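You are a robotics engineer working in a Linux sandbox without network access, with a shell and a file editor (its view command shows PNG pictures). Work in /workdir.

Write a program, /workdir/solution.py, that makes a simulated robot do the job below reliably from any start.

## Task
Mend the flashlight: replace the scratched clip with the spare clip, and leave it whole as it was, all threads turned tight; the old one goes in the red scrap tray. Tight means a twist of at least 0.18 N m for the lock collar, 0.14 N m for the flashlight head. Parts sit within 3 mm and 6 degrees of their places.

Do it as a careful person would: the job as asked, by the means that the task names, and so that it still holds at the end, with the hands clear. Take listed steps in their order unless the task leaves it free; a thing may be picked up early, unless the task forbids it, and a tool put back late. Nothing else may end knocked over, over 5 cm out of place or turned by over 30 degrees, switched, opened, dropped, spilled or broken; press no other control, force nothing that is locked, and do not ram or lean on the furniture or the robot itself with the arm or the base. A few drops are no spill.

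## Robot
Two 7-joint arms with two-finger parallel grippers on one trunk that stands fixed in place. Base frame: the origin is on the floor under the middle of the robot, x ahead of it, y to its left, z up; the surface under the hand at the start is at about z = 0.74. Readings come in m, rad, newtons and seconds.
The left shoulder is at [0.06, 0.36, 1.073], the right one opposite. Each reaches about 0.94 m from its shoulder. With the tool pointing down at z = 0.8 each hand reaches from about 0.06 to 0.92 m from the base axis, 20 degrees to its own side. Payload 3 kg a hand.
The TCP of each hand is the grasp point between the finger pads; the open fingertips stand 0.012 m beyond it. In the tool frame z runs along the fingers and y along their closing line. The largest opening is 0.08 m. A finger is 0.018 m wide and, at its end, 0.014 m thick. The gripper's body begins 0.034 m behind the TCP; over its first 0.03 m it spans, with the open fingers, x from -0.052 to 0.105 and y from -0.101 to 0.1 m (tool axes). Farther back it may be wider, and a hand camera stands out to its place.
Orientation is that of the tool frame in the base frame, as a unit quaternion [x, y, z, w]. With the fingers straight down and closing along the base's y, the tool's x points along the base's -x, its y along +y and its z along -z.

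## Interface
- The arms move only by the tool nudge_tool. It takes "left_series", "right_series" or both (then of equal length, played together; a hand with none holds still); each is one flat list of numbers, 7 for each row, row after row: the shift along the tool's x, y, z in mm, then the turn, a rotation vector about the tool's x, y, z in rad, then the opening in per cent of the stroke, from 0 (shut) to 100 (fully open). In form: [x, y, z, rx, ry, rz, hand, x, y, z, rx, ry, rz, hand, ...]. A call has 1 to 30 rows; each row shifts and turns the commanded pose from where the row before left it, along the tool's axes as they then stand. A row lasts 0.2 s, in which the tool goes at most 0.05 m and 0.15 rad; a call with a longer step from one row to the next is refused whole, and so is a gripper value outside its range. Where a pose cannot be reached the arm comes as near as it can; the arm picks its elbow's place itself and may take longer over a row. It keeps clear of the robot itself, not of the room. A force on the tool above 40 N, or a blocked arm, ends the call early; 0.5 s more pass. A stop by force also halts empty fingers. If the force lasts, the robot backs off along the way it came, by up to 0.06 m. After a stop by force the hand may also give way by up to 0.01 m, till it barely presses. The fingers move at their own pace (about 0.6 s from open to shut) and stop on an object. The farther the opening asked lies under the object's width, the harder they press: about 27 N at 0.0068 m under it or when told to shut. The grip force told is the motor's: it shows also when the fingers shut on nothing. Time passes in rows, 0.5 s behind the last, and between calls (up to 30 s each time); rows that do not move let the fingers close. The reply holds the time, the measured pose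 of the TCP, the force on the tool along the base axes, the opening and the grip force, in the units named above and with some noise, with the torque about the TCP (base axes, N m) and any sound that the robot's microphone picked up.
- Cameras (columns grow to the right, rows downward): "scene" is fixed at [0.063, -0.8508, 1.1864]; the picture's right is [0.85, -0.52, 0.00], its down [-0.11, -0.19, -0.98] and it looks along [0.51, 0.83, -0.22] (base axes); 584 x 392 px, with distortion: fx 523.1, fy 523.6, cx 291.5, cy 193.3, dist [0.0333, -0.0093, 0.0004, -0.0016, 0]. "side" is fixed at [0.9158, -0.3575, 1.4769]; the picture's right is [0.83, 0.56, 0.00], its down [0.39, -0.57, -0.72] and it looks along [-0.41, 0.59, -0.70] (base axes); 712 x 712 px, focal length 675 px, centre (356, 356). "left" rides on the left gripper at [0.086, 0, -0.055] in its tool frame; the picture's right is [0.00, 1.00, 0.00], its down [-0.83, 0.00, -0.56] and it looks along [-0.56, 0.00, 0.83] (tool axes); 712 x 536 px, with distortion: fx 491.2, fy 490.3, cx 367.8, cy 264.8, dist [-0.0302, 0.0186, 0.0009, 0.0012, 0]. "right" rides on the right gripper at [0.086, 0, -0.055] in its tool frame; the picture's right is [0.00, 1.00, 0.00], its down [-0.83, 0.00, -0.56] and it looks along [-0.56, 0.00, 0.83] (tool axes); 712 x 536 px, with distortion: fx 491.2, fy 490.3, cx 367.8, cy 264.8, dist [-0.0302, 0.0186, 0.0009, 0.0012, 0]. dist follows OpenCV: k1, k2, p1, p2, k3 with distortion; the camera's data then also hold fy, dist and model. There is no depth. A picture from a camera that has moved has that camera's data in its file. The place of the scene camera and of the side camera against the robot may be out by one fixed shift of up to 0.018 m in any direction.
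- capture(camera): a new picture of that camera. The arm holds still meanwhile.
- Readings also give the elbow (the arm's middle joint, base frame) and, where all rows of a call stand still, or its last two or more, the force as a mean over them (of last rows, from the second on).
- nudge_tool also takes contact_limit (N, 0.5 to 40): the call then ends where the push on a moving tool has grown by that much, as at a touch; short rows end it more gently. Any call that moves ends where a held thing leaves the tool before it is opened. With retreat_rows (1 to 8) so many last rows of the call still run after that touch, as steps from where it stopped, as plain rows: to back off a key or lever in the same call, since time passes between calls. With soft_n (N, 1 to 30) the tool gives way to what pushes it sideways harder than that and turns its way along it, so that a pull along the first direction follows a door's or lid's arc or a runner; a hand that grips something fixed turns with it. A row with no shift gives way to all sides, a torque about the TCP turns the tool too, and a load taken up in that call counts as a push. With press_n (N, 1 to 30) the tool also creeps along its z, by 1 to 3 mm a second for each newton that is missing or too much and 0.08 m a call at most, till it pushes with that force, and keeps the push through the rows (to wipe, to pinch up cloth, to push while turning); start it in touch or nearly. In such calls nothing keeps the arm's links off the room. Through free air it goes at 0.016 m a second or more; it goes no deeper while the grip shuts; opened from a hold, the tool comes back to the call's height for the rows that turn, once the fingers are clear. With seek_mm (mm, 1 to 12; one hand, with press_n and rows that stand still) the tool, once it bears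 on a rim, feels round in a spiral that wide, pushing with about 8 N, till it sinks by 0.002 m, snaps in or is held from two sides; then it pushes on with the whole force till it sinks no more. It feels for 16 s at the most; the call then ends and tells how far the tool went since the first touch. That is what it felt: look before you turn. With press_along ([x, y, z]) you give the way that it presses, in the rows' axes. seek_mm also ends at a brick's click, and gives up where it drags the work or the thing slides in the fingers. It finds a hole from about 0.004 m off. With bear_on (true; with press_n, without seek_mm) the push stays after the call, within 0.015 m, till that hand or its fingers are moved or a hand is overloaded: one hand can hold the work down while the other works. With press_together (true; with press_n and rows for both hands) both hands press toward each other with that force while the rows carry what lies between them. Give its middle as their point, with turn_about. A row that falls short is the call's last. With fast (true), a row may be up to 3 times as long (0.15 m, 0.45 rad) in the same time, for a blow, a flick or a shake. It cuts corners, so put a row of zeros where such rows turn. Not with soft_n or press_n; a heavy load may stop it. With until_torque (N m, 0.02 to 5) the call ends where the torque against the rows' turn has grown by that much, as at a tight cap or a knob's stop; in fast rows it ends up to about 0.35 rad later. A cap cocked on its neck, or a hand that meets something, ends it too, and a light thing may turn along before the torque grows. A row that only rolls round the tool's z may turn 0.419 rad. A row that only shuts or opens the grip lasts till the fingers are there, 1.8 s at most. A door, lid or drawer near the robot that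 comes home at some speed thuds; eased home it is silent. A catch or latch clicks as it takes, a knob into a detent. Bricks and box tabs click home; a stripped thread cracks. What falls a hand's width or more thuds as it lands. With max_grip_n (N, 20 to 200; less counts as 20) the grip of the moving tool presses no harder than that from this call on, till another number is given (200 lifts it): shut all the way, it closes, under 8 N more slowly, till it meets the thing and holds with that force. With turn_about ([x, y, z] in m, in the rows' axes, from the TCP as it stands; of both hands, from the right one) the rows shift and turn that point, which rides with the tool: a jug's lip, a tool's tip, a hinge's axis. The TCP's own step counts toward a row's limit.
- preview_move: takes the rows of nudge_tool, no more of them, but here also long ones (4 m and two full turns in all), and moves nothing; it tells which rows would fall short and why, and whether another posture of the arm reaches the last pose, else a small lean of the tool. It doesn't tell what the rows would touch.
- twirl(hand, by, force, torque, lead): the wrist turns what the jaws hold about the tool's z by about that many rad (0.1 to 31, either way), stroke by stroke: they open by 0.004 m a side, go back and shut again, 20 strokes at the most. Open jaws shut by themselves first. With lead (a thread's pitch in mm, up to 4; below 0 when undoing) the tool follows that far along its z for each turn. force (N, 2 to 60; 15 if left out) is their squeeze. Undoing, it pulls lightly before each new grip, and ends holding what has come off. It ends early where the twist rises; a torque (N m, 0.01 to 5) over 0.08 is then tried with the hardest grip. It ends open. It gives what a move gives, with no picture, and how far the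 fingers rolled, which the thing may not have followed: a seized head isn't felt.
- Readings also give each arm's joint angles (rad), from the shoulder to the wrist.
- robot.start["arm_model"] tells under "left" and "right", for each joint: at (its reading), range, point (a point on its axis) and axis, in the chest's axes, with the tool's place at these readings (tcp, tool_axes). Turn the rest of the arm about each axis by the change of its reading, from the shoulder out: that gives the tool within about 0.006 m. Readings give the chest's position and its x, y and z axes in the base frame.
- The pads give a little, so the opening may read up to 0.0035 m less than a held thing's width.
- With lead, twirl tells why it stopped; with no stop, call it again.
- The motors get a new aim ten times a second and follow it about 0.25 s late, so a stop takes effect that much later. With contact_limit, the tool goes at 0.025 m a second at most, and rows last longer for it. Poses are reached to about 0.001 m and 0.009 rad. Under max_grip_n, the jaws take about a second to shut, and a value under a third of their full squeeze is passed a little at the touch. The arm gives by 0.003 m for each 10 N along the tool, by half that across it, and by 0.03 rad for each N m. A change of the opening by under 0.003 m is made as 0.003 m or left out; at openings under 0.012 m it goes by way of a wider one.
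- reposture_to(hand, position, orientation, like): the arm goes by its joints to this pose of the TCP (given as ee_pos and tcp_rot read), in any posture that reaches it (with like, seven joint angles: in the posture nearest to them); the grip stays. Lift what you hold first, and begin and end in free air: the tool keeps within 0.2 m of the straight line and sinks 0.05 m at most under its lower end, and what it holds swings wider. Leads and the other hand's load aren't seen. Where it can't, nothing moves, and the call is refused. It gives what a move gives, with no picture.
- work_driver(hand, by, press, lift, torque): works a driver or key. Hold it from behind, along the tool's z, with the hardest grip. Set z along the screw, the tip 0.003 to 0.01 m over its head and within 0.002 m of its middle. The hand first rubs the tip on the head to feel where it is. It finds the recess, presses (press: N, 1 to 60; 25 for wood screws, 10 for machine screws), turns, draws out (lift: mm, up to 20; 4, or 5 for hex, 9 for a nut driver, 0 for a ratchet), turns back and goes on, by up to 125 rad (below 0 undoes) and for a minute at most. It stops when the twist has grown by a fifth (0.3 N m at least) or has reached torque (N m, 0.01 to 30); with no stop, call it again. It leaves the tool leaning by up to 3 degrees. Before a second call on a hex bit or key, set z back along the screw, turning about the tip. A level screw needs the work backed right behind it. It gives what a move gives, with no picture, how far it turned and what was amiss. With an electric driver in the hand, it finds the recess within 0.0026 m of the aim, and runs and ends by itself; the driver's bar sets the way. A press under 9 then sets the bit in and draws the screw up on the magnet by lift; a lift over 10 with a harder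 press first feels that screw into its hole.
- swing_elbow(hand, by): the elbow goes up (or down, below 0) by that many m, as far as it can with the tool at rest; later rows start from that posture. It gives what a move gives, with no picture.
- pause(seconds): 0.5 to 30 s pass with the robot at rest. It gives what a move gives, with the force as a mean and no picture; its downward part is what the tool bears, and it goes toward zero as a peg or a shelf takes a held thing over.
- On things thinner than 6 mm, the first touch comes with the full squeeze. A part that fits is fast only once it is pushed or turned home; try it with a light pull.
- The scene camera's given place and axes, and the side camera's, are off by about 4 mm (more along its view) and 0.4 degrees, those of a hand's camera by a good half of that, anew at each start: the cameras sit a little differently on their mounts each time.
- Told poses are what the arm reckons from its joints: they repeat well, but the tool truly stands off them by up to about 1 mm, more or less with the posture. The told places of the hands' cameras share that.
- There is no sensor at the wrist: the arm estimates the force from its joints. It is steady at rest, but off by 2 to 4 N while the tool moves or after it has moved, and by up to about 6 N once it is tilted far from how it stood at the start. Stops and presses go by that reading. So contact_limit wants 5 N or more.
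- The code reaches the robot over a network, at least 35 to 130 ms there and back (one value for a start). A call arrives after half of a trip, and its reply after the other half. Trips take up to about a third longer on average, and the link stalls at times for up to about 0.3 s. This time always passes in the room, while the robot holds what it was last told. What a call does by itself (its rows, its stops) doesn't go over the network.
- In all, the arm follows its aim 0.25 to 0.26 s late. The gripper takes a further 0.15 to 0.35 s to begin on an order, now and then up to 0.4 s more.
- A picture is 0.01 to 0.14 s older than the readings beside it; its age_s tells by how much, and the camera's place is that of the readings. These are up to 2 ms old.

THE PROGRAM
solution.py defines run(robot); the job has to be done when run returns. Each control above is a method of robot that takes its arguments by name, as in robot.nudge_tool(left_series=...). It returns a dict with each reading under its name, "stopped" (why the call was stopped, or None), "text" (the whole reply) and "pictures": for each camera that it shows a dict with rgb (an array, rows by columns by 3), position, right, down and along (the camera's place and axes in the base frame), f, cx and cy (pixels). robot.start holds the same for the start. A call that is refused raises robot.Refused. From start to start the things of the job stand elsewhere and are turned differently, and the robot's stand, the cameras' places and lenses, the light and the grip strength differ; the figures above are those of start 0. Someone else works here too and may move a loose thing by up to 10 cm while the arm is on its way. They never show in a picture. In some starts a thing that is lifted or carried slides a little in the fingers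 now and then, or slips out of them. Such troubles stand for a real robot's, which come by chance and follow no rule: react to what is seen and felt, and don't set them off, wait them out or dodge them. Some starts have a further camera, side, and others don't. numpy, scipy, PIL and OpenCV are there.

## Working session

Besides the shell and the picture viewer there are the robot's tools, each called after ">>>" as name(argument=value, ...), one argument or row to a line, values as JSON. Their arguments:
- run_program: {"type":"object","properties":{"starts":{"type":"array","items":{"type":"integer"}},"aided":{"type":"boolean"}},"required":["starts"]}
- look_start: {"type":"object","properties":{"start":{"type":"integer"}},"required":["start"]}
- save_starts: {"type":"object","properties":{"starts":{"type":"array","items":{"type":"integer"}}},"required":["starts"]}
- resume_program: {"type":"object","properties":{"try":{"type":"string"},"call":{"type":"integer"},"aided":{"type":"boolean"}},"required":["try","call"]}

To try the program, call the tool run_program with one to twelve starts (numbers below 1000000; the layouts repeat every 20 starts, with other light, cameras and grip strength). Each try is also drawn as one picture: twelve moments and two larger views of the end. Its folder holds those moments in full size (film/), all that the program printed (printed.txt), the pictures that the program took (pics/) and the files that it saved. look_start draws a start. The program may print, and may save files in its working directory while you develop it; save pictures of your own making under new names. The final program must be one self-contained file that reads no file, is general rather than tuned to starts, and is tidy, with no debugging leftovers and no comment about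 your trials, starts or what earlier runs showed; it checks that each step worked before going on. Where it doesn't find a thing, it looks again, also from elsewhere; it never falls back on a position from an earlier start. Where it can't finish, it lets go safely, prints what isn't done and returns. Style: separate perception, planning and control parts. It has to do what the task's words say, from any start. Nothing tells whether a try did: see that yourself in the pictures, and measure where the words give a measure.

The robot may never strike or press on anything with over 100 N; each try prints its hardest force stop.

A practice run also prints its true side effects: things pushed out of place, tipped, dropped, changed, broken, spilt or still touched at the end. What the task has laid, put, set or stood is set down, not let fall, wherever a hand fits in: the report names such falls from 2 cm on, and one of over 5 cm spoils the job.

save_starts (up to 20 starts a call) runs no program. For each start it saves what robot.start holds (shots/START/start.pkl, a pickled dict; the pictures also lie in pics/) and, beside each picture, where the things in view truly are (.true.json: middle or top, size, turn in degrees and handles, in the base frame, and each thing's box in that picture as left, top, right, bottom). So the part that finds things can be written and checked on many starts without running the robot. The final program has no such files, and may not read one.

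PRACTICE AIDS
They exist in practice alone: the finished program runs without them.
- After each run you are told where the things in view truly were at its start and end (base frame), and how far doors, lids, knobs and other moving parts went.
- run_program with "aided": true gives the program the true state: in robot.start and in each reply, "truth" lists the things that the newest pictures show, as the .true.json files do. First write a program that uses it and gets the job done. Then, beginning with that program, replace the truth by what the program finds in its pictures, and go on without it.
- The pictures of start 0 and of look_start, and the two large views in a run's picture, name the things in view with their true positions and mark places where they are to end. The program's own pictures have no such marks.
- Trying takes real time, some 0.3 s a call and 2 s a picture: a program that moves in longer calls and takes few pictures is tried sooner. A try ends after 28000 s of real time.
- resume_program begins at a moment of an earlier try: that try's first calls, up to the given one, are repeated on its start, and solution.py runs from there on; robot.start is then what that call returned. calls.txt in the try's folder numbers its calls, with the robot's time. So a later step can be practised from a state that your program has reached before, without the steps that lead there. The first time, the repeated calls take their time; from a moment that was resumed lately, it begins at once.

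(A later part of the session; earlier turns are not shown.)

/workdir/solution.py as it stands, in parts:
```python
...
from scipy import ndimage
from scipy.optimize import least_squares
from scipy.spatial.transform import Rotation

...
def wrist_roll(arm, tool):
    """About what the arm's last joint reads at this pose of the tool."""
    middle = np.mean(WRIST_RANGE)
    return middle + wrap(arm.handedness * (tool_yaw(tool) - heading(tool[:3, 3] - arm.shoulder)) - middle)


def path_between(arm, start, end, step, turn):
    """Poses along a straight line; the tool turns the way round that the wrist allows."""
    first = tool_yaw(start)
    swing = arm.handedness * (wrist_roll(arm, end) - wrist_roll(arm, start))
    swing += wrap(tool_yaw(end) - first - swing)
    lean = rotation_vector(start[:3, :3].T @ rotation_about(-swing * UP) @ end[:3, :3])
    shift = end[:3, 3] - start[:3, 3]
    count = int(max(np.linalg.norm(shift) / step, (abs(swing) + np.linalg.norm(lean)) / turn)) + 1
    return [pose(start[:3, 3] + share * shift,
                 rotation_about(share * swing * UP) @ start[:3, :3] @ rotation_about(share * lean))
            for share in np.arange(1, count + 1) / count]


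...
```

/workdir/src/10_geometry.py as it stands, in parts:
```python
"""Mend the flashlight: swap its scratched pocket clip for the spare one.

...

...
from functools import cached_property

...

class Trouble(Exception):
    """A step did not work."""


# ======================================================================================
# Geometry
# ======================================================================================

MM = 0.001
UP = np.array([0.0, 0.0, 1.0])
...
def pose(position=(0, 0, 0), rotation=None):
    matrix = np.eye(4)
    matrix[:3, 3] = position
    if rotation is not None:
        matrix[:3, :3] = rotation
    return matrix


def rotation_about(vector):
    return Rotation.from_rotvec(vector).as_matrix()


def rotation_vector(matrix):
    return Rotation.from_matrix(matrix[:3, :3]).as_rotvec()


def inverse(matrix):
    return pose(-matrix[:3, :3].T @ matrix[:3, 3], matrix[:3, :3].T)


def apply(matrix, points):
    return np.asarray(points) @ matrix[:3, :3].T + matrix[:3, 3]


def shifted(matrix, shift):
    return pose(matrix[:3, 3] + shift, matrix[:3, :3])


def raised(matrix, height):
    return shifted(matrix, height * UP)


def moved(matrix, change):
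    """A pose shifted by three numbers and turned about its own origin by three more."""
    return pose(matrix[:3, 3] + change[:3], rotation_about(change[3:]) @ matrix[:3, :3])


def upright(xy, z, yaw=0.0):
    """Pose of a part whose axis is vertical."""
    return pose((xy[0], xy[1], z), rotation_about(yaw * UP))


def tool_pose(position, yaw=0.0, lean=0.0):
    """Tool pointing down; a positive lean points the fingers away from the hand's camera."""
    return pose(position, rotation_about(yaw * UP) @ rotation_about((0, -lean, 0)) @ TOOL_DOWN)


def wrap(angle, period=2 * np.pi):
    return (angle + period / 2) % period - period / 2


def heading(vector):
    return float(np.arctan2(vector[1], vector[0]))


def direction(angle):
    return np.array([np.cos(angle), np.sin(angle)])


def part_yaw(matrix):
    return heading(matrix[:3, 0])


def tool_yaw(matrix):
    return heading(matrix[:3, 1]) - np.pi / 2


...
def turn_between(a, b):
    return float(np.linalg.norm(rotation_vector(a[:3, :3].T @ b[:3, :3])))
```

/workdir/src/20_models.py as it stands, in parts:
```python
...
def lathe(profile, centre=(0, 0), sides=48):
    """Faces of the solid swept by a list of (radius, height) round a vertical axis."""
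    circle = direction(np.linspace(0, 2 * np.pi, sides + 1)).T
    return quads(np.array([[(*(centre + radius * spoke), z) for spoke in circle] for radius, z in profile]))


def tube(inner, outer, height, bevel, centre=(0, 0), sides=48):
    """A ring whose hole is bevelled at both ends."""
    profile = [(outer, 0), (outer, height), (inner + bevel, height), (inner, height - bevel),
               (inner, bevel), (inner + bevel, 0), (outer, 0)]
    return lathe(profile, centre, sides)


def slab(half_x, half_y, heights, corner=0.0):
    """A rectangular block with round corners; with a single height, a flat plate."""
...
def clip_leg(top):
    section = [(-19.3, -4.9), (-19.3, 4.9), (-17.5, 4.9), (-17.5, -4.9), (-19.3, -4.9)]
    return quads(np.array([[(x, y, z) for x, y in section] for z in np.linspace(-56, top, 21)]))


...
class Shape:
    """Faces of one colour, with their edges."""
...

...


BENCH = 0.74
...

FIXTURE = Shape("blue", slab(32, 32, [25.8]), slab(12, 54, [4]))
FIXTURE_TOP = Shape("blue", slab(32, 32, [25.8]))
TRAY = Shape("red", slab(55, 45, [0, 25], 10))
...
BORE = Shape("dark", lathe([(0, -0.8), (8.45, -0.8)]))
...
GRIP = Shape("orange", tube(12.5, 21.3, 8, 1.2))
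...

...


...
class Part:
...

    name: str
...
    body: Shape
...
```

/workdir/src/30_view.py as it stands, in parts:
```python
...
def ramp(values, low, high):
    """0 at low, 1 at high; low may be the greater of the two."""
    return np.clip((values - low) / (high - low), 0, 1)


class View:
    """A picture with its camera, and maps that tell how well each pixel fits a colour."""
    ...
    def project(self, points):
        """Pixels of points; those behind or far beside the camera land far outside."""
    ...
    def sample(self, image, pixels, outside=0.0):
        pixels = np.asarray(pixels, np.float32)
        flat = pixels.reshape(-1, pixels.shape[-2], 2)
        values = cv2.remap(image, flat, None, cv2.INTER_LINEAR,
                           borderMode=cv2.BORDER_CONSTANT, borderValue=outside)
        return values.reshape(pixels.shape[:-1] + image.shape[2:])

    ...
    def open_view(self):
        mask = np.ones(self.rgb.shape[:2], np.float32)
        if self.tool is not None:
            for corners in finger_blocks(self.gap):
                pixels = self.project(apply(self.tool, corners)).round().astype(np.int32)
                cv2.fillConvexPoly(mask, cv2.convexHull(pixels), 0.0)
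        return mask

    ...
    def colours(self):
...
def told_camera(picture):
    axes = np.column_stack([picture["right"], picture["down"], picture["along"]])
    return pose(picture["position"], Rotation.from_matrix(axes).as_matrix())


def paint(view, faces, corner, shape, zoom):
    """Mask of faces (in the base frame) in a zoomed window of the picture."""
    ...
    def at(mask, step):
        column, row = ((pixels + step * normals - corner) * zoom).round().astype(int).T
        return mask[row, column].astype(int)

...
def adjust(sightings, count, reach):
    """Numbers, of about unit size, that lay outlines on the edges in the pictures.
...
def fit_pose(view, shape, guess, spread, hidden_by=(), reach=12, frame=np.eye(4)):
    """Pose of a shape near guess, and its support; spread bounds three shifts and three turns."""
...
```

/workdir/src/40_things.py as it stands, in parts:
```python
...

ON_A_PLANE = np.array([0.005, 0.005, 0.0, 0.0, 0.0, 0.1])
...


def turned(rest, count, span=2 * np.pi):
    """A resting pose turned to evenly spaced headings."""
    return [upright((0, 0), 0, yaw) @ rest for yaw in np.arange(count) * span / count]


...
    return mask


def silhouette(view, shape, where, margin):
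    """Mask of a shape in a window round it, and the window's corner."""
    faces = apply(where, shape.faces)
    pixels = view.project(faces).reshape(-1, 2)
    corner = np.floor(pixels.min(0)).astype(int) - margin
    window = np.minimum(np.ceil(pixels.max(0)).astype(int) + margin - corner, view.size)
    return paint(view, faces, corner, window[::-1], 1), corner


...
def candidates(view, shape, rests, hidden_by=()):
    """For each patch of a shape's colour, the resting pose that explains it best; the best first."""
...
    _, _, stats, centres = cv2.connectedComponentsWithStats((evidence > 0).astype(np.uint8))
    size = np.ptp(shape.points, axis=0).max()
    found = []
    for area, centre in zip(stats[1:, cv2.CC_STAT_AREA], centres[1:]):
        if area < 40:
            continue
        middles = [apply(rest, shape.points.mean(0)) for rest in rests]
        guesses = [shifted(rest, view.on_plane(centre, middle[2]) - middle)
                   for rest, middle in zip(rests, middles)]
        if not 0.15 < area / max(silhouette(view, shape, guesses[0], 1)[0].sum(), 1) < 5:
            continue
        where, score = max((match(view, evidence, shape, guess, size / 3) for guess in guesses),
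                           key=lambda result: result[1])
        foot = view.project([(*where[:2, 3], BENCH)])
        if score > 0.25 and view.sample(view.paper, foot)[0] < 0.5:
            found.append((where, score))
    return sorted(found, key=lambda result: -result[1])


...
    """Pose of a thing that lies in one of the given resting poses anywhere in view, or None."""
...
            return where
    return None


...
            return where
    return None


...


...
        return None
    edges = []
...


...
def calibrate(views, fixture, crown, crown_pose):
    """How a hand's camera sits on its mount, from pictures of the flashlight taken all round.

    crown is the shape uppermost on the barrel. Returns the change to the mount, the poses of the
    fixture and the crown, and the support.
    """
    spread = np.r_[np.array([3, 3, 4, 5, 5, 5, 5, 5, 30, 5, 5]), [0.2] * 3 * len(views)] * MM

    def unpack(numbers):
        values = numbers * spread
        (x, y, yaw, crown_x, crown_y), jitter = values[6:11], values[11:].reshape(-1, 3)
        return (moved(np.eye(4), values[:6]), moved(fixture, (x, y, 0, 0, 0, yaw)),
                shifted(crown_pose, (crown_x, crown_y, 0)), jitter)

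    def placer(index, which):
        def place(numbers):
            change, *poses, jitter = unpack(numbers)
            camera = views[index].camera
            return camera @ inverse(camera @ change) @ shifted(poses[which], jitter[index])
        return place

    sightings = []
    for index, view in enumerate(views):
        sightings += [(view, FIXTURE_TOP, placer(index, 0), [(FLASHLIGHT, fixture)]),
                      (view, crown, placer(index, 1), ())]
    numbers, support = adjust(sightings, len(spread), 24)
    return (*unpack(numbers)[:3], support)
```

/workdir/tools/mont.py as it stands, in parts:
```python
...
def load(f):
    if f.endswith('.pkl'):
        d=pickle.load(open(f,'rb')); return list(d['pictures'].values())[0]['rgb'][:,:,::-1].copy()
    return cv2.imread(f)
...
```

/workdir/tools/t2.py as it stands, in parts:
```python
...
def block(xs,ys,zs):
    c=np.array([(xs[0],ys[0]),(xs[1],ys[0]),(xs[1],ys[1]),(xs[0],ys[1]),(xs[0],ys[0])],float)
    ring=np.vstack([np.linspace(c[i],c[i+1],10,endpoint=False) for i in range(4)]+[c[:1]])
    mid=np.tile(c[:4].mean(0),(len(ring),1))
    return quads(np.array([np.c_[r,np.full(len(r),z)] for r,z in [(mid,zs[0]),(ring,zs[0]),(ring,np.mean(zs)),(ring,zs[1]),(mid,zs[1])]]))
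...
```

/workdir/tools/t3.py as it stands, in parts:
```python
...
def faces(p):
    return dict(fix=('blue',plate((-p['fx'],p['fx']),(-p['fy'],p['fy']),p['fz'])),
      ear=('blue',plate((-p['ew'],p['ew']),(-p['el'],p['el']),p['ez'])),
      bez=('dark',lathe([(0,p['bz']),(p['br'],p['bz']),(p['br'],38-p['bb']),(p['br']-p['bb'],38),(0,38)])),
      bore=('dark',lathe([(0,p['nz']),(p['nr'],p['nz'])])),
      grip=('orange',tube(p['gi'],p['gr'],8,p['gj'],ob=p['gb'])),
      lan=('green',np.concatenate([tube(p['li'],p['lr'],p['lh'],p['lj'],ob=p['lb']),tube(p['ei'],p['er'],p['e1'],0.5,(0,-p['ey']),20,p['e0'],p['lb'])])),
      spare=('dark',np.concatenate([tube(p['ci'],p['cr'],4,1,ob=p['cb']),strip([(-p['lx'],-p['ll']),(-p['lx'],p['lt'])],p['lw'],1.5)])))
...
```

View /workdir/view/a.png

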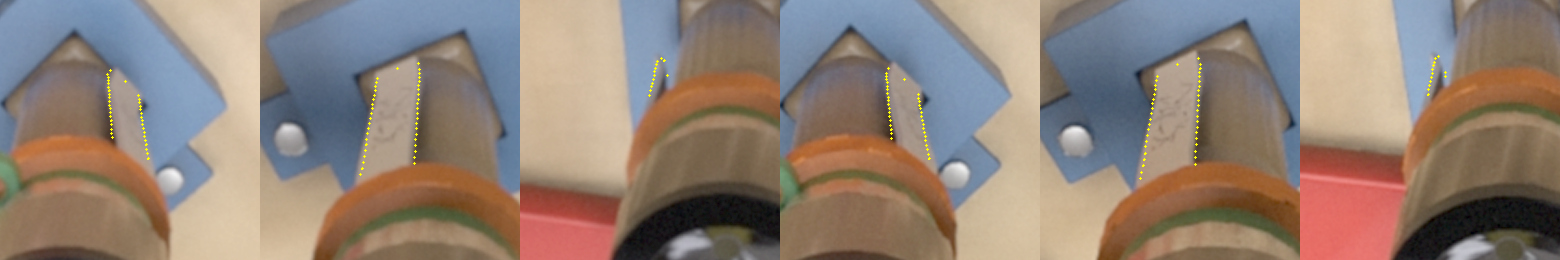

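```bash
cd /workdir; python3 - <<'E'
s=open('src/20_models.py').read()
i=s.index('BENCH = 0.74')
s=s[:i]+'''def column(*profile):
    """A rough solid of revolution, for what hides or blocks other things."""
    return lathe([(0, profile[0][1]), *profile, (0, profile[-1][1])], sides=24)


BENCH = 0.74
NECK_TOP = BENCH + 0.132
PEG_SEAT = BENCH + 0.076
TRAY_FLOOR = BENCH + 0.004
THREAD_PITCH = 0.001
THREAD_LENGTH = 0.003

FIXTURE = Shape("blue", slab(32, 32, [25.8]), slab(12, 54, [4]))
FIXTURE_TOP = Shape("blue", slab(32, 32, [25.8]))
TRAY = Shape("red", slab(55, 45, [0, 25], 10))
BEZEL = Shape("black", lathe([(0, 33), (20.3, 33), (20.3, 37.6), (19.9, 38), (0, 38)]))
BORE = Shape("dark", lathe([(0, -0.8), (8.45, -0.8)]))
EYE = Shape("green", tube(3, 6, 6, 0.5, (0, -21.4), 20))
LANYARD = Shape("green", tube(12.6, 17.3, 6, 1), EYE.faces)
GRIP = Shape("orange", tube(12.5, 21.3, 8, 1.2))
OLD_LEG = Shape("pale", clip_leg(-2))
OLD_CLIP = Shape("grey", tube(12.5, 17.3, 4, 0.4), clip_leg(4))
SPARE_CLIP = Shape("black", OLD_CLIP.faces)

TOP = Shape(None, column((17.5, 0), (17.5, 11), (20.3, 11), (20.3, 38)))
FLASHLIGHT = Shape(None, column((20, 26), (20, 108), (22, 109), (22, 161)), EYE.faces + 0.117 * UP)


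@dataclass(eq=False)
class Part:
    """A piece that the robot handles. Its origin is the middle of its underside."""

    name: str
    look: Shape  # what it is recognised by
    body: Shape
    width: float
    seat: float  # height of its origin on the flashlight
    tips: float  # how far the fingertips stay above its origin
    yaws: tuple = ()  # headings of the hand that can take it; none for a round part
    leans: tuple = (0, 10)
    place: str = "flashlight"
    where: np.ndarray = None
    home_yaw: float = 0.0

    @property
    def is_round(self):
        return not self.yaws

    def seated(self, xy):
        return upright(xy, self.seat, self.home_yaw)
'''
open('src/20_models.py','w').write(s)
s=open('src/10_geometry.py').read()
s=s.replace("from functools import cached_property","from dataclasses import dataclass\nfrom functools import cached_property").replace("from scipy.optimize import least_squares\n","")
open('src/10_geometry.py','w').write(s)

s=open('src/40_things.py').read()
s=s.replace("np.array([3, 3, 4, 5, 5, 5, 5, 5, 30, 5, 5, 0.7])","np.array([3, 3, 4, 5, 5, 5, 5, 5, 30, 5, 5])")
s=s.replace("(x, y, yaw, crown_x, crown_y, z), jitter = values[6:12], values[12:]","(x, y, yaw, crown_x, crown_y), jitter = values[6:11], values[11:]")
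s=s.replace("(x, y, z, 0, 0, yaw)","(x, y, 0, 0, 0, yaw)").replace("(crown_x, crown_y, z)","(crown_x, crown_y, 0)")
s=s.replace('''def find(view, shape, rests, hidden_by=(), least=0.6):
    """Pose of a thing that lies in one of the given resting poses anywhere in view, or None."""
    for guess, _ in candidates(view, shape, rests, hidden_by)[:3]:
        where, support = fit_pose(view, shape, guess, ON_A_PLANE, hidden_by, reach=6)
        if support > least:
            return where
    return None
''','''def find(view, shape, rests, hidden_by=(), least_score=0.0):
    """Pose of a thing that lies in one of the given resting poses anywhere in view, or None."""
    for guess, score in candidates(view, shape, rests, hidden_by)[:3]:
        where, support = fit_pose(view, shape, guess, ON_A_PLANE, hidden_by, reach=8)
        if score > least_score and support > GOOD_FIT:
            return where
    return None


def find_fixture(view):
    """Pose of the blue fixture that has a flashlight standing in it, or None."""
    for guess, _ in candidates(view, FIXTURE, turned(upright((0, 0), BENCH), 12, np.pi))[:3]:
        where, support = fit_pose(view, FIXTURE, guess, ON_A_PLANE, [(FLASHLIGHT, guess)], reach=8)
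        _, crowned = fit_pose(view, BEZEL, raised(where, 0.123), ON_A_PLANE, reach=8)
        if min(support, crowned) > GOOD_FIT:
            return where
    return None


def bench_points(centre, radius, step):
    offsets = np.mgrid[-radius:radius:step, -radius:radius:step].reshape(2, -1).T
    offsets = offsets[np.linalg.norm(offsets, axis=1) < radius]
    return np.column_stack([centre[:2] + offsets, np.full(len(offsets), BENCH)])


def find_card(view, around):
    """Pose of the leaning instruction card's lower edge, with x pointing behind it, or None."""
    points = bench_points(around, 0.4, 0.003)
    white = view.sample(view.paper * view.colours["white"], view.project(points[:, None]))[:, 0]
    points = points[(white > 0.5) & (points[:, 0] > around[0]), :2]
    if len(points) < 500:
        return None
    edges = []
    for yaw in np.radians(np.arange(-45, 46, 2)):
        depths = (points - around[:2]) @ direction(yaw)
        front = np.percentile(depths, 0.5)
        edges.append((np.sum(depths < front + 0.015), yaw, front))
    _, yaw, front = max(edges)
    return upright(around[:2] + front * direction(yaw), BENCH, yaw)


def is_bare(view, xy, radius, hidden_by=(), least_seen=0.95):
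    """Whether a round patch of the bench is seen to be free."""
    pixels = view.project(bench_points(np.asarray(xy), radius, 0.004)[:, None])
    seen = view.sample(unhidden(view, hidden_by), pixels) > 0.5
    wood = view.sample(view.colours["wood"], pixels) > 0.3
    return seen.mean() > least_seen and wood[seen].mean() > 0.97


def heading_on_barrel(views, shape, guesses, hidden_by):
    """The heading, near one of the guessed poses, that suits a shape best; and its support."""
    results = []
    for guess in guesses:
        def place(numbers, guess=guess):
            return moved(guess, (0, 0, 0, 0, 0, 0.2 * numbers[0]))

        numbers, support = adjust([(view, shape, place, hidden_by) for view in views], 1, 12)
        results.append((part_yaw(place(numbers)), support))
    return max(results, key=lambda result: result[1])
''')
s=s.replace('''    visible = view.open_view.copy()
    for other, other_pose in hidden_by:
        visible *= 1 - paint(view, apply(other_pose, other.faces), 0, visible.shape, 1)
    colour = view.colours[shape.colour]
    evidence = (colour - 0.5) * visible
''','''    evidence = (view.colours[shape.colour] - 0.5) * unhidden(view, hidden_by)
''')
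s=s.replace('''def silhouette(''','''def unhidden(view, hidden_by):
    """Mask of the pixels that neither the fingers nor the given (shape, pose) pairs cover."""
    mask = view.open_view
    for shape, where in hidden_by:
        mask = mask * (1 - paint(view, apply(where, shape.faces), 0, mask.shape, 1))
    return mask


def silhouette(''')
s=s.replace('''0.0, 0.0, 0.0, 0.1])
''','''0.0, 0.0, 0.0, 0.1])
GOOD_FIT = 0.55
''')
open('src/40_things.py','w').write(s)
s=open('src/20_models.py').read()
E
cat > src/45_scene.py <<'E'
def resting(shape, rotation, height):
    """Pose in which a turned shape rests on a level surface, centred over the origin."""
    points = shape.faces.reshape(-1, 3) @ rotation.T
    middle = (points.min(0) + points.max(0)) / 2
    return pose((-middle[0], -middle[1], height - points[:, 2].min()), rotation)


CLIP_LYING = rotation_about((0, np.radians(56), 0))


class Scene:
    """What is known of the things on the bench."""

    def __init__(self):
        self.top = Part("top", BEZEL, TOP, 0.040, BENCH + 0.123, 0.0147)
        self.lanyard = Part("lanyard ring", LANYARD, LANYARD, 0.033, BENCH + 0.117, 0.0012,
                            (90, 75, 105, 62, 118, -90, -75, -105, -62, -118))
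        self.grip = Part("grip ring", GRIP, GRIP, 0.042, BENCH + 0.109, 0.0012)
        self.old = Part("scratched clip", OLD_CLIP, OLD_CLIP, 0.034, BENCH + 0.105, -0.0075,
                        (0, 15, -15, 180), (20, 30))
        self.spare = Part("spare clip", SPARE_CLIP, SPARE_CLIP, 0.034, BENCH + 0.105, -0.006,
                          (0, 15, -15, 30, -30, 180, 160, -160), (0, 6, 12, 18, 25, -12, -25), "peg")
        self.parts = [self.top, self.lanyard, self.grip, self.old, self.spare]
        self.fixture = self.axis = self.tray = self.peg = self.card = self.overview = None

    def stack(self, without=None):
        return [part for part in self.parts if part.place == "flashlight" and part is not without]

    def height(self):
        return self.top.seat + 0.041 if self.top.place == "flashlight" else NECK_TOP

    def covers(self, view, wanted=None):
        """What may hide a thing in a picture, as (shape, pose) pairs."""
        covers = [(part.body, part.where) for part in self.parts
                  if part is not wanted and (part.place == "hand" or part.place == "flashlight")]
        stem = column((15, 26), (15, 105), (12, 105), (12, 132))
        return covers + [(Shape(None, stem), upright(self.axis, BENCH))]

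    def covers_on_barrel(self, part):
        """What stands above a seated part."""
        neck = column((12.2, part.body.points[:, 2].max() / MM), (12.2, (NECK_TOP - part.seat) / MM))
        above = [(other.body, other.where) for other in self.stack() if other.seat > part.seat]
        return above + [(Shape(None, neck), part.seated(self.axis))]

    def set_axis(self, xy):
        self.axis = np.array(xy[:2])
        for part in self.stack():
            yaw = part.home_yaw if part.where is None else part_yaw(part.where)
            part.where = upright(self.axis, part.seat, yaw)

    def crown(self):
        """The shape uppermost on the barrel, and its pose."""
        if self.top.place == "flashlight":
            return BEZEL, self.top.where
        return BORE, upright(self.axis, NECK_TOP)

    def measure_axis(self, view):
        """The barrel has some play in its socket, so its upper end is measured anew each time."""
        held = [(part.body, part.where) for part in self.parts if part.place == "hand"]
        where, support = fit_pose(view, *self.crown(), (0.003, 0.003, 0, 0, 0, 0), held, reach=14)
        if support > GOOD_FIT:
            self.set_axis(where[:, 3])
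        return support > GOOD_FIT

    def measure_headings(self, views):
        """Note which way the lanyard's eye and the clip point while the flashlight is whole."""
        guesses = [upright(self.axis, self.lanyard.seat, yaw) for yaw in np.arange(12) * np.pi / 6]
        eye, support = heading_on_barrel(views, EYE, guesses, self.covers_on_barrel(self.lanyard))
        if support < 0.4:
            return False
        facing = max(views, key=lambda view: (self.axis - view.camera[:2, 3]) @ direction(eye))
        leg, support = heading_on_barrel([facing], OLD_LEG, [upright(self.axis, self.old.seat, eye)],
                                         self.covers_on_barrel(self.old))
        self.lanyard.home_yaw = eye
        self.old.home_yaw = self.spare.home_yaw = leg if support > 0.45 else eye
        for part in self.stack():
            part.where = part.seated(self.axis)
        return True

    def measure_seated(self, view, part):
        """Pose of a part on the barrel, or None if it is not seen there."""
        spread = (0.0004, 0.0004, 0.002, 0.0, 0.0, 0.1)
        where, support = fit_pose(view, part.look, part.where, spread, self.covers_on_barrel(part))
        return where if support > 0.45 else None

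    def measure_grasp(self, view, part, grasp):
        """The tool's pose in the frame of the part that it holds, and the support for that."""
        spread = (0.002, 0.0004, 0.002, 0.01, 0.08, 0.04)
        in_hand, support = fit_pose(view, part.look, inverse(grasp), spread, reach=14, frame=view.tool)
        return inverse(in_hand), support

    def find_part(self, view, part):
        """Look for a loose part anywhere in a picture; tells whether it was found."""
        height = PEG_SEAT if part.place == "peg" else BENCH
        rests = turned(upright((0, 0), height), 1 if part.is_round else 24)
        where = find(view, part.look, rests, self.covers(view, part), 0.42 if part is self.top else 0)
        if where is None:
            return False
        part.where = where
        if part.place == "peg":
            self.peg = upright(where[:, 3], BENCH, part_yaw(where))
        return True

    def find_tray(self, view):
        where = find(view, TRAY, turned(upright((0, 0), BENCH), 18, np.pi), self.covers(view))
        if where is not None:
            self.tray = where
        return where is not None

    def update(self, view):
        """Take in a picture from high up; returns the loose things that it shows."""
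        self.overview = view
        card = find_card(view, self.fixture[:3, 3])
        if card is not None:
            self.card = card
        seen = [part for part in self.parts if part.place in ("peg", "bench") and self.find_part(view, part)]
        return seen + ([TRAY] if self.find_tray(view) else [])
E
cat > src/50_plan.py <<'E'
# ======================================================================================
# Planning
# ======================================================================================

WRIST_RANGE = (-3.55, 1.95)
FINGERTIP = 0.0123
FINGER_ROOM = 0.007
HOVER = 0.045
CARD_LEAN = np.radians(28)


class Block:
    """A box with round upright corners, standing on its origin, that the hand keeps clear of."""

    def __init__(self, where, half_x, half_y, height, corner=0.0):
        self.into = inverse(where @ pose(height / 2 * UP))
        self.half = np.array([half_x - corner, half_y - corner, height / 2])
        self.corner = corner

    def distance(self, points):
        beyond = np.abs(apply(self.into, points)) - self.half
        x, y, z = np.maximum(beyond, 0).T
        across = np.hypot(x, y) + np.minimum(beyond[:, :2].max(1), 0) - self.corner
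        return np.min(np.hypot(np.maximum(across, 0), z) + np.minimum(np.maximum(across, beyond[:, 2]), 0))


def post(xy, radius, top):
    return Block(upright(xy, BENCH), radius, radius, top - BENCH, radius)


def obstacles(scene, without=()):
    """Blocks round all known things; without names parts, or places whose post is left out."""
    blocks = [Block(scene.fixture, 0.032, 0.032, 0.026), Block(scene.fixture, 0.012, 0.054, 0.008)]
    if "flashlight" not in without:
        blocks += [post(scene.axis, 0.02, BENCH + 0.105), post(scene.axis, 0.013, NECK_TOP)]
        blocks += [post(scene.axis, 0.022, part.seat + part.body.points[:, 2].max()) for part in scene.stack()]
    if scene.peg is not None:
        blocks.append(Block(scene.peg, 0.03, 0.03, 0.01))
        if "peg" not in without:
            blocks.append(post(scene.peg[:, 3], 0.02, PEG_SEAT + 0.007))
    if scene.tray is not None:
        for x, y in ((0.053, 0), (-0.053, 0), (0, 0.043), (0, -0.043)):
            blocks.append(Block(scene.tray @ pose((x, y, 0)), 0.002 if x else 0.055, 0.002 if y else 0.045, 0.025))
    if scene.card is not None:
        leaning = scene.card @ pose(rotation=rotation_about((0, CARD_LEAN, 0))) @ pose((0.05, 0, 0))
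        blocks.append(Block(leaning, 0.05, 0.45, 0.31))
    for part in scene.parts:
        if part.place in ("bench", "tray") and part not in without:
            points = apply(part.where, part.body.points)
            middle = (points.min(0) + points.max(0)) / 2
            blocks.append(post(middle, np.linalg.norm((points - middle)[:, :2], axis=1).max(), points[:, 2].max()))
    return blocks


def grid(xs, ys, zs):
    return np.stack(np.meshgrid(xs, ys, zs), -1).reshape(-1, 3) * MM


HAND_BODY = np.vstack([
    grid(np.linspace(-52, 105, 12), np.linspace(-101, 101, 15), [-34]),
    grid([-52, 105], np.linspace(-101, 101, 15), [-49, -64, -80]),
    grid([-60], np.linspace(-45, 45, 7), np.linspace(-95, -260, 10)),
])


def hand_points(gap, load=None, grasp=None):
    """Points on the outside of the hand, and of what it holds, in the tool frame."""
    half = gap / 2 / MM
    points = [HAND_BODY]
    for z, outside in ((FINGERTIP / MM, 14), (5, 16), (-2, 17), (-9, 18), (-17, 21), (-25, 25)):
        points.append(grid([-9, -3, 3, 9], np.outer((-1, 1), (half, half + 7, half + outside)).ravel(), [z]))
    if load is not None:
        points.append(apply(inverse(grasp), load.body.points[::7]))
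    return np.vstack(points)


def clearance(tool, points, blocks):
    placed = apply(tool, points)
    return min(block.distance(placed) for block in blocks)


def wrist_roll(arm, tool):
    """About what the arm's last joint reads at this pose of the tool."""
    middle = np.mean(WRIST_RANGE)
    return middle + wrap(arm.handedness * (tool_yaw(tool) - heading(tool[:3, 3] - arm.shoulder)) - middle)


def yaw_for_roll(arm, xy, roll):
    return heading(np.subtract(xy[:2], arm.shoulder[:2])) + arm.handedness * roll


def stretch(arm, tool):
    """Distance from the shoulder to the middle of the wrist."""
    flange = tool[:3, 3] - 0.207 * tool[:3, 2] - arm.shoulder
    axial = flange @ tool[:3, 2]
    return np.hypot(axial, np.linalg.norm(flange - axial * tool[:3, 2]) - 0.088)


def within_reach(arm, tool):
    """A pose to look from, drawn toward the shoulder as far as the arm needs."""
    while stretch(arm, tool) > 0.69:
        tool = shifted(tool, (*(-0.005 * direction(heading(tool[:3, 3] - arm.shoulder))), 0))
    return tool


def effort(arm, tool, points, blocks, lift=0.08):
    """0 for a pose that is easy and roomy, more near any limit, infinite beyond one."""
    reach = max(stretch(arm, tool), stretch(arm, raised(tool, lift)))
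    roll = wrist_roll(arm, tool)
    spare_roll = min(roll - WRIST_RANGE[0], WRIST_RANGE[1] - roll)
    if reach > 0.711 or spare_roll < 0.12:
        return np.inf
    room = clearance(tool, points, blocks)
    if room < 0.001:
        return np.inf
    return 4 * ramp(reach, 0.685, 0.711) ** 2 + 2 * ramp(spare_roll, 0.5, 0.1) + 5 * ramp(room, 0.02, 0) ** 2


def path_between(arm, start, end, step, turn):
    """Poses along a straight line; the tool turns the way round that the wrist allows."""
    swing = arm.handedness * (wrist_roll(arm, end) - wrist_roll(arm, start))
    swing += wrap(tool_yaw(end) - tool_yaw(start) - swing)
    lean = rotation_vector(start[:3, :3].T @ rotation_about(-swing * UP) @ end[:3, :3])
    shift = end[:3, 3] - start[:3, 3]
    count = int(max(np.linalg.norm(shift) / step, (abs(swing) + np.linalg.norm(lean)) / turn)) + 1
    return [pose(start[:3, 3] + share * shift,
                 rotation_about(share * swing * UP) @ start[:3, :3] @ rotation_about(share * lean))
            for share in np.arange(1, count + 1) / count]


def route(arm, end, points, blocks):
    """Waypoints that take the hand to a pose over whatever stands in the way."""
    start = arm.tool
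    for height in np.arange(min(start[2, 3], end[2, 3]), 1.15, 0.01):
        first, last = (raised(tool, max(height - tool[2, 3], 0)) for tool in (start, end))
        path = [first] + path_between(arm, first, last, 0.015, 0.15)
        if all(clearance(tool, points, blocks) > 0.014 for tool in path):
            return [first, last, end]
    raise Trouble("there is no free way for the hand")


def grasps(part):
    """Poses of the tool in a part's frame that can hold it, each with how little it is liked."""
    yaws = range(0, 360, 15) if part.is_round else part.yaws
    for rank, yaw in enumerate(np.radians(yaws)):
        for lean in np.radians(part.leans):
            height = part.tips + FINGERTIP * np.cos(lean) + 0.009 * abs(np.sin(lean))
            dislike = 3 * abs(lean - np.radians(part.leans[0])) + (0 if part.is_round else 0.15 * rank)
            yield tool_pose(height * UP, yaw, lean), dislike


def best_place(arm, scene, part, grasp, goal, options):
    """Of (pose, dislike) options for a held part, the pose that suits the arm best, and its cost."""
    points = hand_points(part.width + 2 * FINGER_ROOM, part, grasp)
    blocks = obstacles(scene, (part, goal))
    best, least = None, np.inf
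    for where, dislike in sorted(options, key=lambda option: option[1]):
        if dislike < least:
            cost = dislike + effort(arm, where @ grasp, points, blocks)
            if cost < least:
                best, least = where, cost
    return best, least


def places(scene, part, goal):
    """Poses that a part may be given on the flashlight or in the tray, with dislikes."""
    if goal == "tray":
        lying = resting(part.body, CLIP_LYING, TRAY_FLOOR - BENCH)
        return [(scene.tray @ pose((x, y, 0)) @ rest, 20 * np.hypot(x, y)) for rest in turned(lying, 24)
                for x in (-0.012, 0, 0.012) for y in (-0.008, 0, 0.008)]
    seat = part.seated(scene.axis)
    if part.is_round:
        return [(seat @ spin, 0.0) for spin in turned(np.eye(4), 24)]
    return [(moved(seat, (0, 0, 0, 0, 0, np.radians(1.5))), 0.0)]


def parking_places(scene, part, taken=()):
    """Free places on the bench, away from everything that the hand still has to get at."""
    others = [other.where[:2, 3] for other in scene.parts if other.place == "bench" and other is not part]
    stations = [thing[:2, 3] for thing in (scene.tray, scene.peg) if thing is not None]
    options = []
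    for radius in (0.11, 0.135, 0.16):
        for angle in np.radians(range(0, 360, 15)):
            xy = scene.axis + radius * direction(angle)
            nearest = min((distance(xy, other) for other in [*others, *taken]), default=1.0)
            if nearest > 0.065 and is_bare(scene.overview, xy, 0.035):
                dislike = 6 * radius + ramp(nearest, 0.1, 0.065)
                dislike += sum(2 * ramp(distance(xy, station), 0.2, 0.1) for station in stations)
                options += [(upright(xy, BENCH, yaw), dislike) for yaw in np.radians(range(0, 360, 20))]
    return options


def plan_pick(arms, scene, part, goal):
    """The arm and the grasp that suit both where a part lies and where it is to go."""
    points = hand_points(part.width + 2 * FINGER_ROOM)
    blocks = obstacles(scene, (part, part.place))
    options = []
    for rank, arm in enumerate(arms):
        for grasp, dislike in grasps(part):
            tool = part.where @ grasp
            swing = abs(wrist_roll(arm, tool) - wrist_roll(arm, arm.tool))
            options.append((1.5 * rank + dislike + 0.1 * swing + effort(arm, tool, points, blocks), arm, grasp))
    best, least = None, np.inf
    for cost, arm, grasp in sorted(options, key=lambda option: option[0])[:40]:
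        if cost < least and goal != "bench":
            cost += best_place(arm, scene, part, grasp, goal, places(scene, part, goal))[1]
        if cost < least:
            best, least = (arm, grasp), cost
    if best is None:
        raise Trouble(f"no hand can take the {part.name} to the {goal}")
    return best
E
cat > src/60_arm.py <<'E'
# ======================================================================================
# Control: one arm
# ======================================================================================

CAMERA_MOUNT = pose((0.086, 0, -0.055), rotation_about((0, -0.5971, 0)) @ rotation_about(np.pi / 2 * UP))
FULL_OPENING = 0.08
ROW_TIME = 0.2
TOUCH = 6.0
STILL = np.zeros(6)


class Arm:
    """Moves one hand and keeps its readings."""

    def __init__(self, robot, side):
        self.robot, self.side = robot, side
        self.reading = robot.start
        chest = pose(robot.start["chest position"], np.transpose(robot.start["chest axes"]))
        self.shoulder = apply(chest, robot.start["arm_model"][side]["point"][0])
        self.handedness = 1 if side == "left" else -1
        self.mount, self.calibrated = CAMERA_MOUNT, False
        self.opening = self.gap

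    @property
    def tool(self):
        rotation = Rotation.from_quat(self.reading[f"{self.side}_tcp_rot"]).as_matrix()
        return pose(self.reading[f"{self.side}_ee_pos"], rotation)

    @property
    def gap(self):
        return self.reading[f"{self.side}_finger_gap"]

    @property
    def twist(self):
        """The torque on the tool about the vertical; positive against tightening."""
        return self.reading[f"{self.side}_ft_torque"][2]

    def play(self, steps, **options):
        """Play rows of shift and turn along the tool's axes; tells why they were stopped, if so."""
        hand = np.clip(100 * self.opening / FULL_OPENING, 0, 100)
        for first in range(0, len(steps), 30):
            series = [float(value) for step in steps[first:first + 30]
                      for value in (*np.divide(step[:3], MM), *step[3:], hand)]
            self.reading = self.robot.nudge_tool(**{f"{self.side}_series": series}, **options)
            if self.reading["stopped"]:
                break
        return self.reading["stopped"]

    def follow(self, path, rests=0, **options):
        """Go from where the tool stands through a list of closely spaced poses."""
        changes = [inverse(a) @ b for a, b in zip([self.tool, *path], path)]
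        steps = [(*change[:3, 3], *rotation_vector(change)) for change in changes]
        return self.play(steps + [STILL] * rests, **options)

    def go(self, *waypoints, speed=0.15):
        """Move through waypoints in free air and come to rest."""
        path = []
        for start, end in zip([self.tool, *waypoints], waypoints):
            path += path_between(self, start, end, speed * ROW_TIME, 0.13)
        stopped = self.follow(path, rests=2)
        if stopped:
            raise Trouble(f"the {self.side} arm was stopped: {stopped}")
        if distance(self.tool[:3, 3], waypoints[-1][:3, 3]) > 0.015:
            raise Trouble(f"the {self.side} arm fell short of its aim")

    def align(self, target):
        """Take out the small error that a longer move leaves."""
        for _ in range(4):
            if distance(self.tool[:3, 3], target[:3, 3]) < 0.00035 and turn_between(self.tool, target) < 0.008:
                return
            self.go(target, speed=0.05)

    def lift(self, height, speed=0.05):
        self.go(raised(self.tool, height), speed=speed)

    def lower(self, depth):
        """Go straight down until something is felt; tells whether it was."""
        count = int(depth / 0.005) + 1
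        path = [raised(self.tool, -depth * step / count) for step in range(1, count + 1)]
        return bool(self.follow(path, contact_limit=TOUCH))

    def roll(self, angle, advance=0.0, **options):
        """Turn about the tool's axis, clockwise from above, and advance along it."""
        count = int(abs(angle) / 0.4) + 1
        return self.play([np.array([0, 0, advance, 0, 0, angle]) / count] * count, **options)

    def set_fingers(self, opening, **options):
        self.opening = opening
        self.play([STILL], **options)

    def look(self):
        picture = self.robot.capture(camera=self.side)["pictures"][self.side]
        tool = pose(self.tool[:3, 3], told_camera(picture)[:3, :3] @ CAMERA_MOUNT[:3, :3].T)
        return View(picture, tool @ self.mount, tool, self.gap)
E
python3 - <<'E'
s=open('/workdir/src/10_geometry.py').read()
s=s.replace('''
# ======================================================================================
# Geometry''','''

class Trouble(Exception):
    """A step did not work."""


# ======================================================================================
# Geometry''',1)
open('/workdir/src/10_geometry.py','w').write(s)
E
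grep -h "torque\|T \[" runs/008_start0/printed.txt | tail -12 | cut -c1-220
```

```text
tray t=140.1 p [629.7  19.6 763.9] err [0. 0. 0.] rv [ 0.  34.6 -0.1] F [0.5, -1.1, 0.2] T [-0.07, -0.02, -0.11] gap 0.0341 27.3 stop stopped in row 2 (left hand): the force on the tool changed by as much 
spare t=151.4 p [732.2  41.5 824.7] err [-0.8  0.5 -0.3] rv [ -2.3 -11.4 -21.9] F [0.3, -0.8, 1.5] T [0.3, -0.04, -0.09] gap 0.0341 27.4 stop  
pre t=160.3 p [704.9 171.  894.8] err [-0.1  1.  -0.2] rv [  0.  -11.1   0.1] F [-0.1, -0.7, 0.3] T [0.09, -0.02, -0.06] gap 0.0341 26.8 stop  
seat t=163.1 p [705.  170.3 853.5] err [0. 0. 0.] rv [  0.  -11.1   0.1] F [0.9, -0.7, -0.3] T [0.02, 0.05, 0.11] gap 0.0341 26.9 stop stopped in row 6 (left hand): the force on the tool changed by as much 
table t=171.3 p [545.1 239.7 752.3] err [0. 0. 0.] rv [ 0.  -0.2  0. ] F [-1.7, -1.3, 2.0] T [0.07, -0.14, -0.1] gap 0.0601 0.2 stop stopped in row 1 (left hand): the force on the tool changed by as much 
orange t=173.8 p [545.1 240.8 753.4] err [0.  1.1 0.1] rv [ 0.  -0.2  0. ] F [-0.2, -0.7, 0.7] T [-0.03, -0.03, -0.16] gap 0.0421 27.4 stop  
seat t=179.6 p [704.9 170.8 861.7] err [0. 0. 0.] rv [ 0.  -0.1  0. ] F [0.0, -1.3, 0.3] T [0.13, 0.01, -0.11] gap 0.0422 26.8 stop stopped in row 6 (left hand): the force on the tool changed by as much 
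green t=190.5 p [606.1 319.7 753.3] err [ 0.4 -0.5 -0.2] rv [-0.1 -0.1 90. ] F [0.3, -1.6, 1.2] T [0.16, -0.06, -0.14] gap 0.0325 26.9 stop  
seat t=196.2 p [705.3 169.4 870. ] err [0. 0. 0.] rv [-0.3 -0.1 89.8] F [1.0, -1.6, 1.2] T [0.02, -0.01, -0.03] gap 0.0325 26.6 stop stopped in row 4 (left hand): the force on the tool changed by as much 
unit t=206.4 p [684.2 289.6 768. ] err [-1.2  0.7 -0.4] rv [0.2 0.2 0.1] F [-0.3, -0.8, -0.4] T [-0.04, -0.02, -0.14] gap 0.0389 27.0 stop  
seat t=213.7 p [704.8 169.9 893.8] err [0. 0. 0.] rv [ 0.1  0.4 89.8] F [0.8, -1.8, 0.2] T [0.05, -0.01, -0.01] gap 0.0389 27.3 stop stopped in row 4 (left hand): the force on the tool changed by as much 
```

```bash
cd /workdir; grep -h " T \[" runs/009_start0/printed.txt runs/010_start0/printed.txt | cut -c1-200 | sed 's/ p \[[^]]*\] err \[[^]]*\]//; s/F \[[^]]*\]//' | tail -32
```

```text
turn 0 t=216.9 rv [  0.1   0.1 -89.5]  T [0.13, -0.08, -0.24] gap 0.0389 26.6 stop  
turn 1 t=225.3 rv [  0.    0.  -89.8]  T [0.21, -0.03, -0.21] gap 0.0389 27.1 stop  
turn 2 t=232.8 rv [ -0.1  -0.1 -90. ]  T [0.14, -0.21, -0.11] gap 0.0389 26.8 stop  
turn 3 t=241.2 rv [  0.1   0.1 -89.8]  T [0.1, -0.06, -0.11] gap 0.0389 26.8 stop  
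turn 4 t=248.6 rv [ -0.3   0.1 -89.8]  T [-0.02, -0.11, -0.14] gap 0.0388 27.0 stop  
turn 5 t=256.1 rv [  0.1   0.  -89.8]  T [0.09, -0.27, 0.12] gap 0.0389 26.6 stop  
turn 6 t=262.4 rv [-0.1  0.  47.4]  T [0.06, -0.12, -0.11] gap 0.0388 27.5 stop stopped in row 4 (left hand): the torque grew by the amount asked
more t=263.2 rv [-0.1  0.  45.9]  T [-0.02, 0.04, 0.03] gap 0.0388 26.9 stop  
more t=264.0 rv [-0.1  0.  44.9]  T [-0.03, 0.06, 0.13] gap 0.0388 27.3 stop  
more t=264.8 rv [-0.1  0.  42.9]  T [0.09, 0.1, 0.11] gap 0.0388 27.4 stop  
more t=265.6 rv [ 0.   0.1 41.4]  T [0.3, -0.03, 0.21] gap 0.0389 26.7 stop  
more t=266.3 rv [ 0.   0.  39.7]  T [0.22, 0.07, 0.16] gap 0.0389 26.7 stop  
more t=267.2 rv [ 0.   0.1 38.5]  T [0.21, 0.03, 0.55] gap 0.0389 27.0 stop  
more t=268.0 rv [-0.1  0.1 37.4]  T [0.14, 0.03, 0.8] gap 0.039 27.3 stop  
more t=268.7 rv [-0.1 -0.1 35.4]  T [0.08, -0.01, 0.71] gap 0.0394 26.9 stop  
more t=269.5 rv [-0.1 -0.1 33.6]  T [0.07, 0.0, 0.81] gap 0.0397 26.9 stop  
more t=270.3 rv [-0.1 -0.1 32.2]  T [0.22, -0.08, 0.78] gap 0.0398 26.8 stop  
more t=271.1 rv [-0.1 -0.1 30.4]  T [0.12, 0.06, 0.66] gap 0.0402 26.8 stop  
more t=271.9 rv [ 0.  -0.2 28.2]  T [0.24, 0.07, 0.68] gap 0.0404 26.5 stop  
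more t=272.7 rv [ 0.  -0.5 27.1]  T [0.17, -0.13, 0.76] gap 0.0406 26.8 stop  
more t=273.5 rv [-0.1  0.  24.8]  T [0.0, -0.16, 0.6] gap 0.0407 26.6 stop  
more t=274.2 rv [-0.1 -0.1 22.8]  T [-0.01, -0.1, 0.54] gap 0.0408 26.3 stop  
more t=275.1 rv [-0.1  0.1 21.3]  T [0.15, 0.0, 0.6] gap 0.0408 27.0 stop  
more t=275.9 rv [-0.1  0.1 19.8]  T [0.15, -0.19, 0.55] gap 0.0408 26.9 stop  
more t=276.6 rv [-0.1  0.1 17.9]  T [0.04, -0.09, 0.45] gap 0.0408 27.1 stop  
more t=277.4 rv [-0.1  0.2 16. ]  T [0.09, -0.01, 0.58] gap 0.0407 26.6 stop  
more t=278.2 rv [ 0.1 -0.1 14.3]  T [0.18, -0.2, 0.56] gap 0.0406 26.9 stop  
more t=279.0 rv [-0.1 -0.1 12.3]  T [-0.05, -0.13, 0.43] gap 0.0404 26.8 stop  
more t=279.8 rv [-0.1 -0.1 10.4]  T [0.0, -0.21, 0.33] gap 0.0402 27.1 stop  
more t=280.6 rv [-0.1  0.   8.9]  T [0.03, -0.09, 0.35] gap 0.04 27.3 stop  
more t=281.4 rv [ 0.  -0.1  6.9]  T [0.2, -0.09, 0.16] gap 0.0397 27.6 stop  
more t=282.1 rv [-0.1 -0.2  5.2]  T [-0.03, 0.04, 0.25] gap 0.0394 27.1 stop  
```

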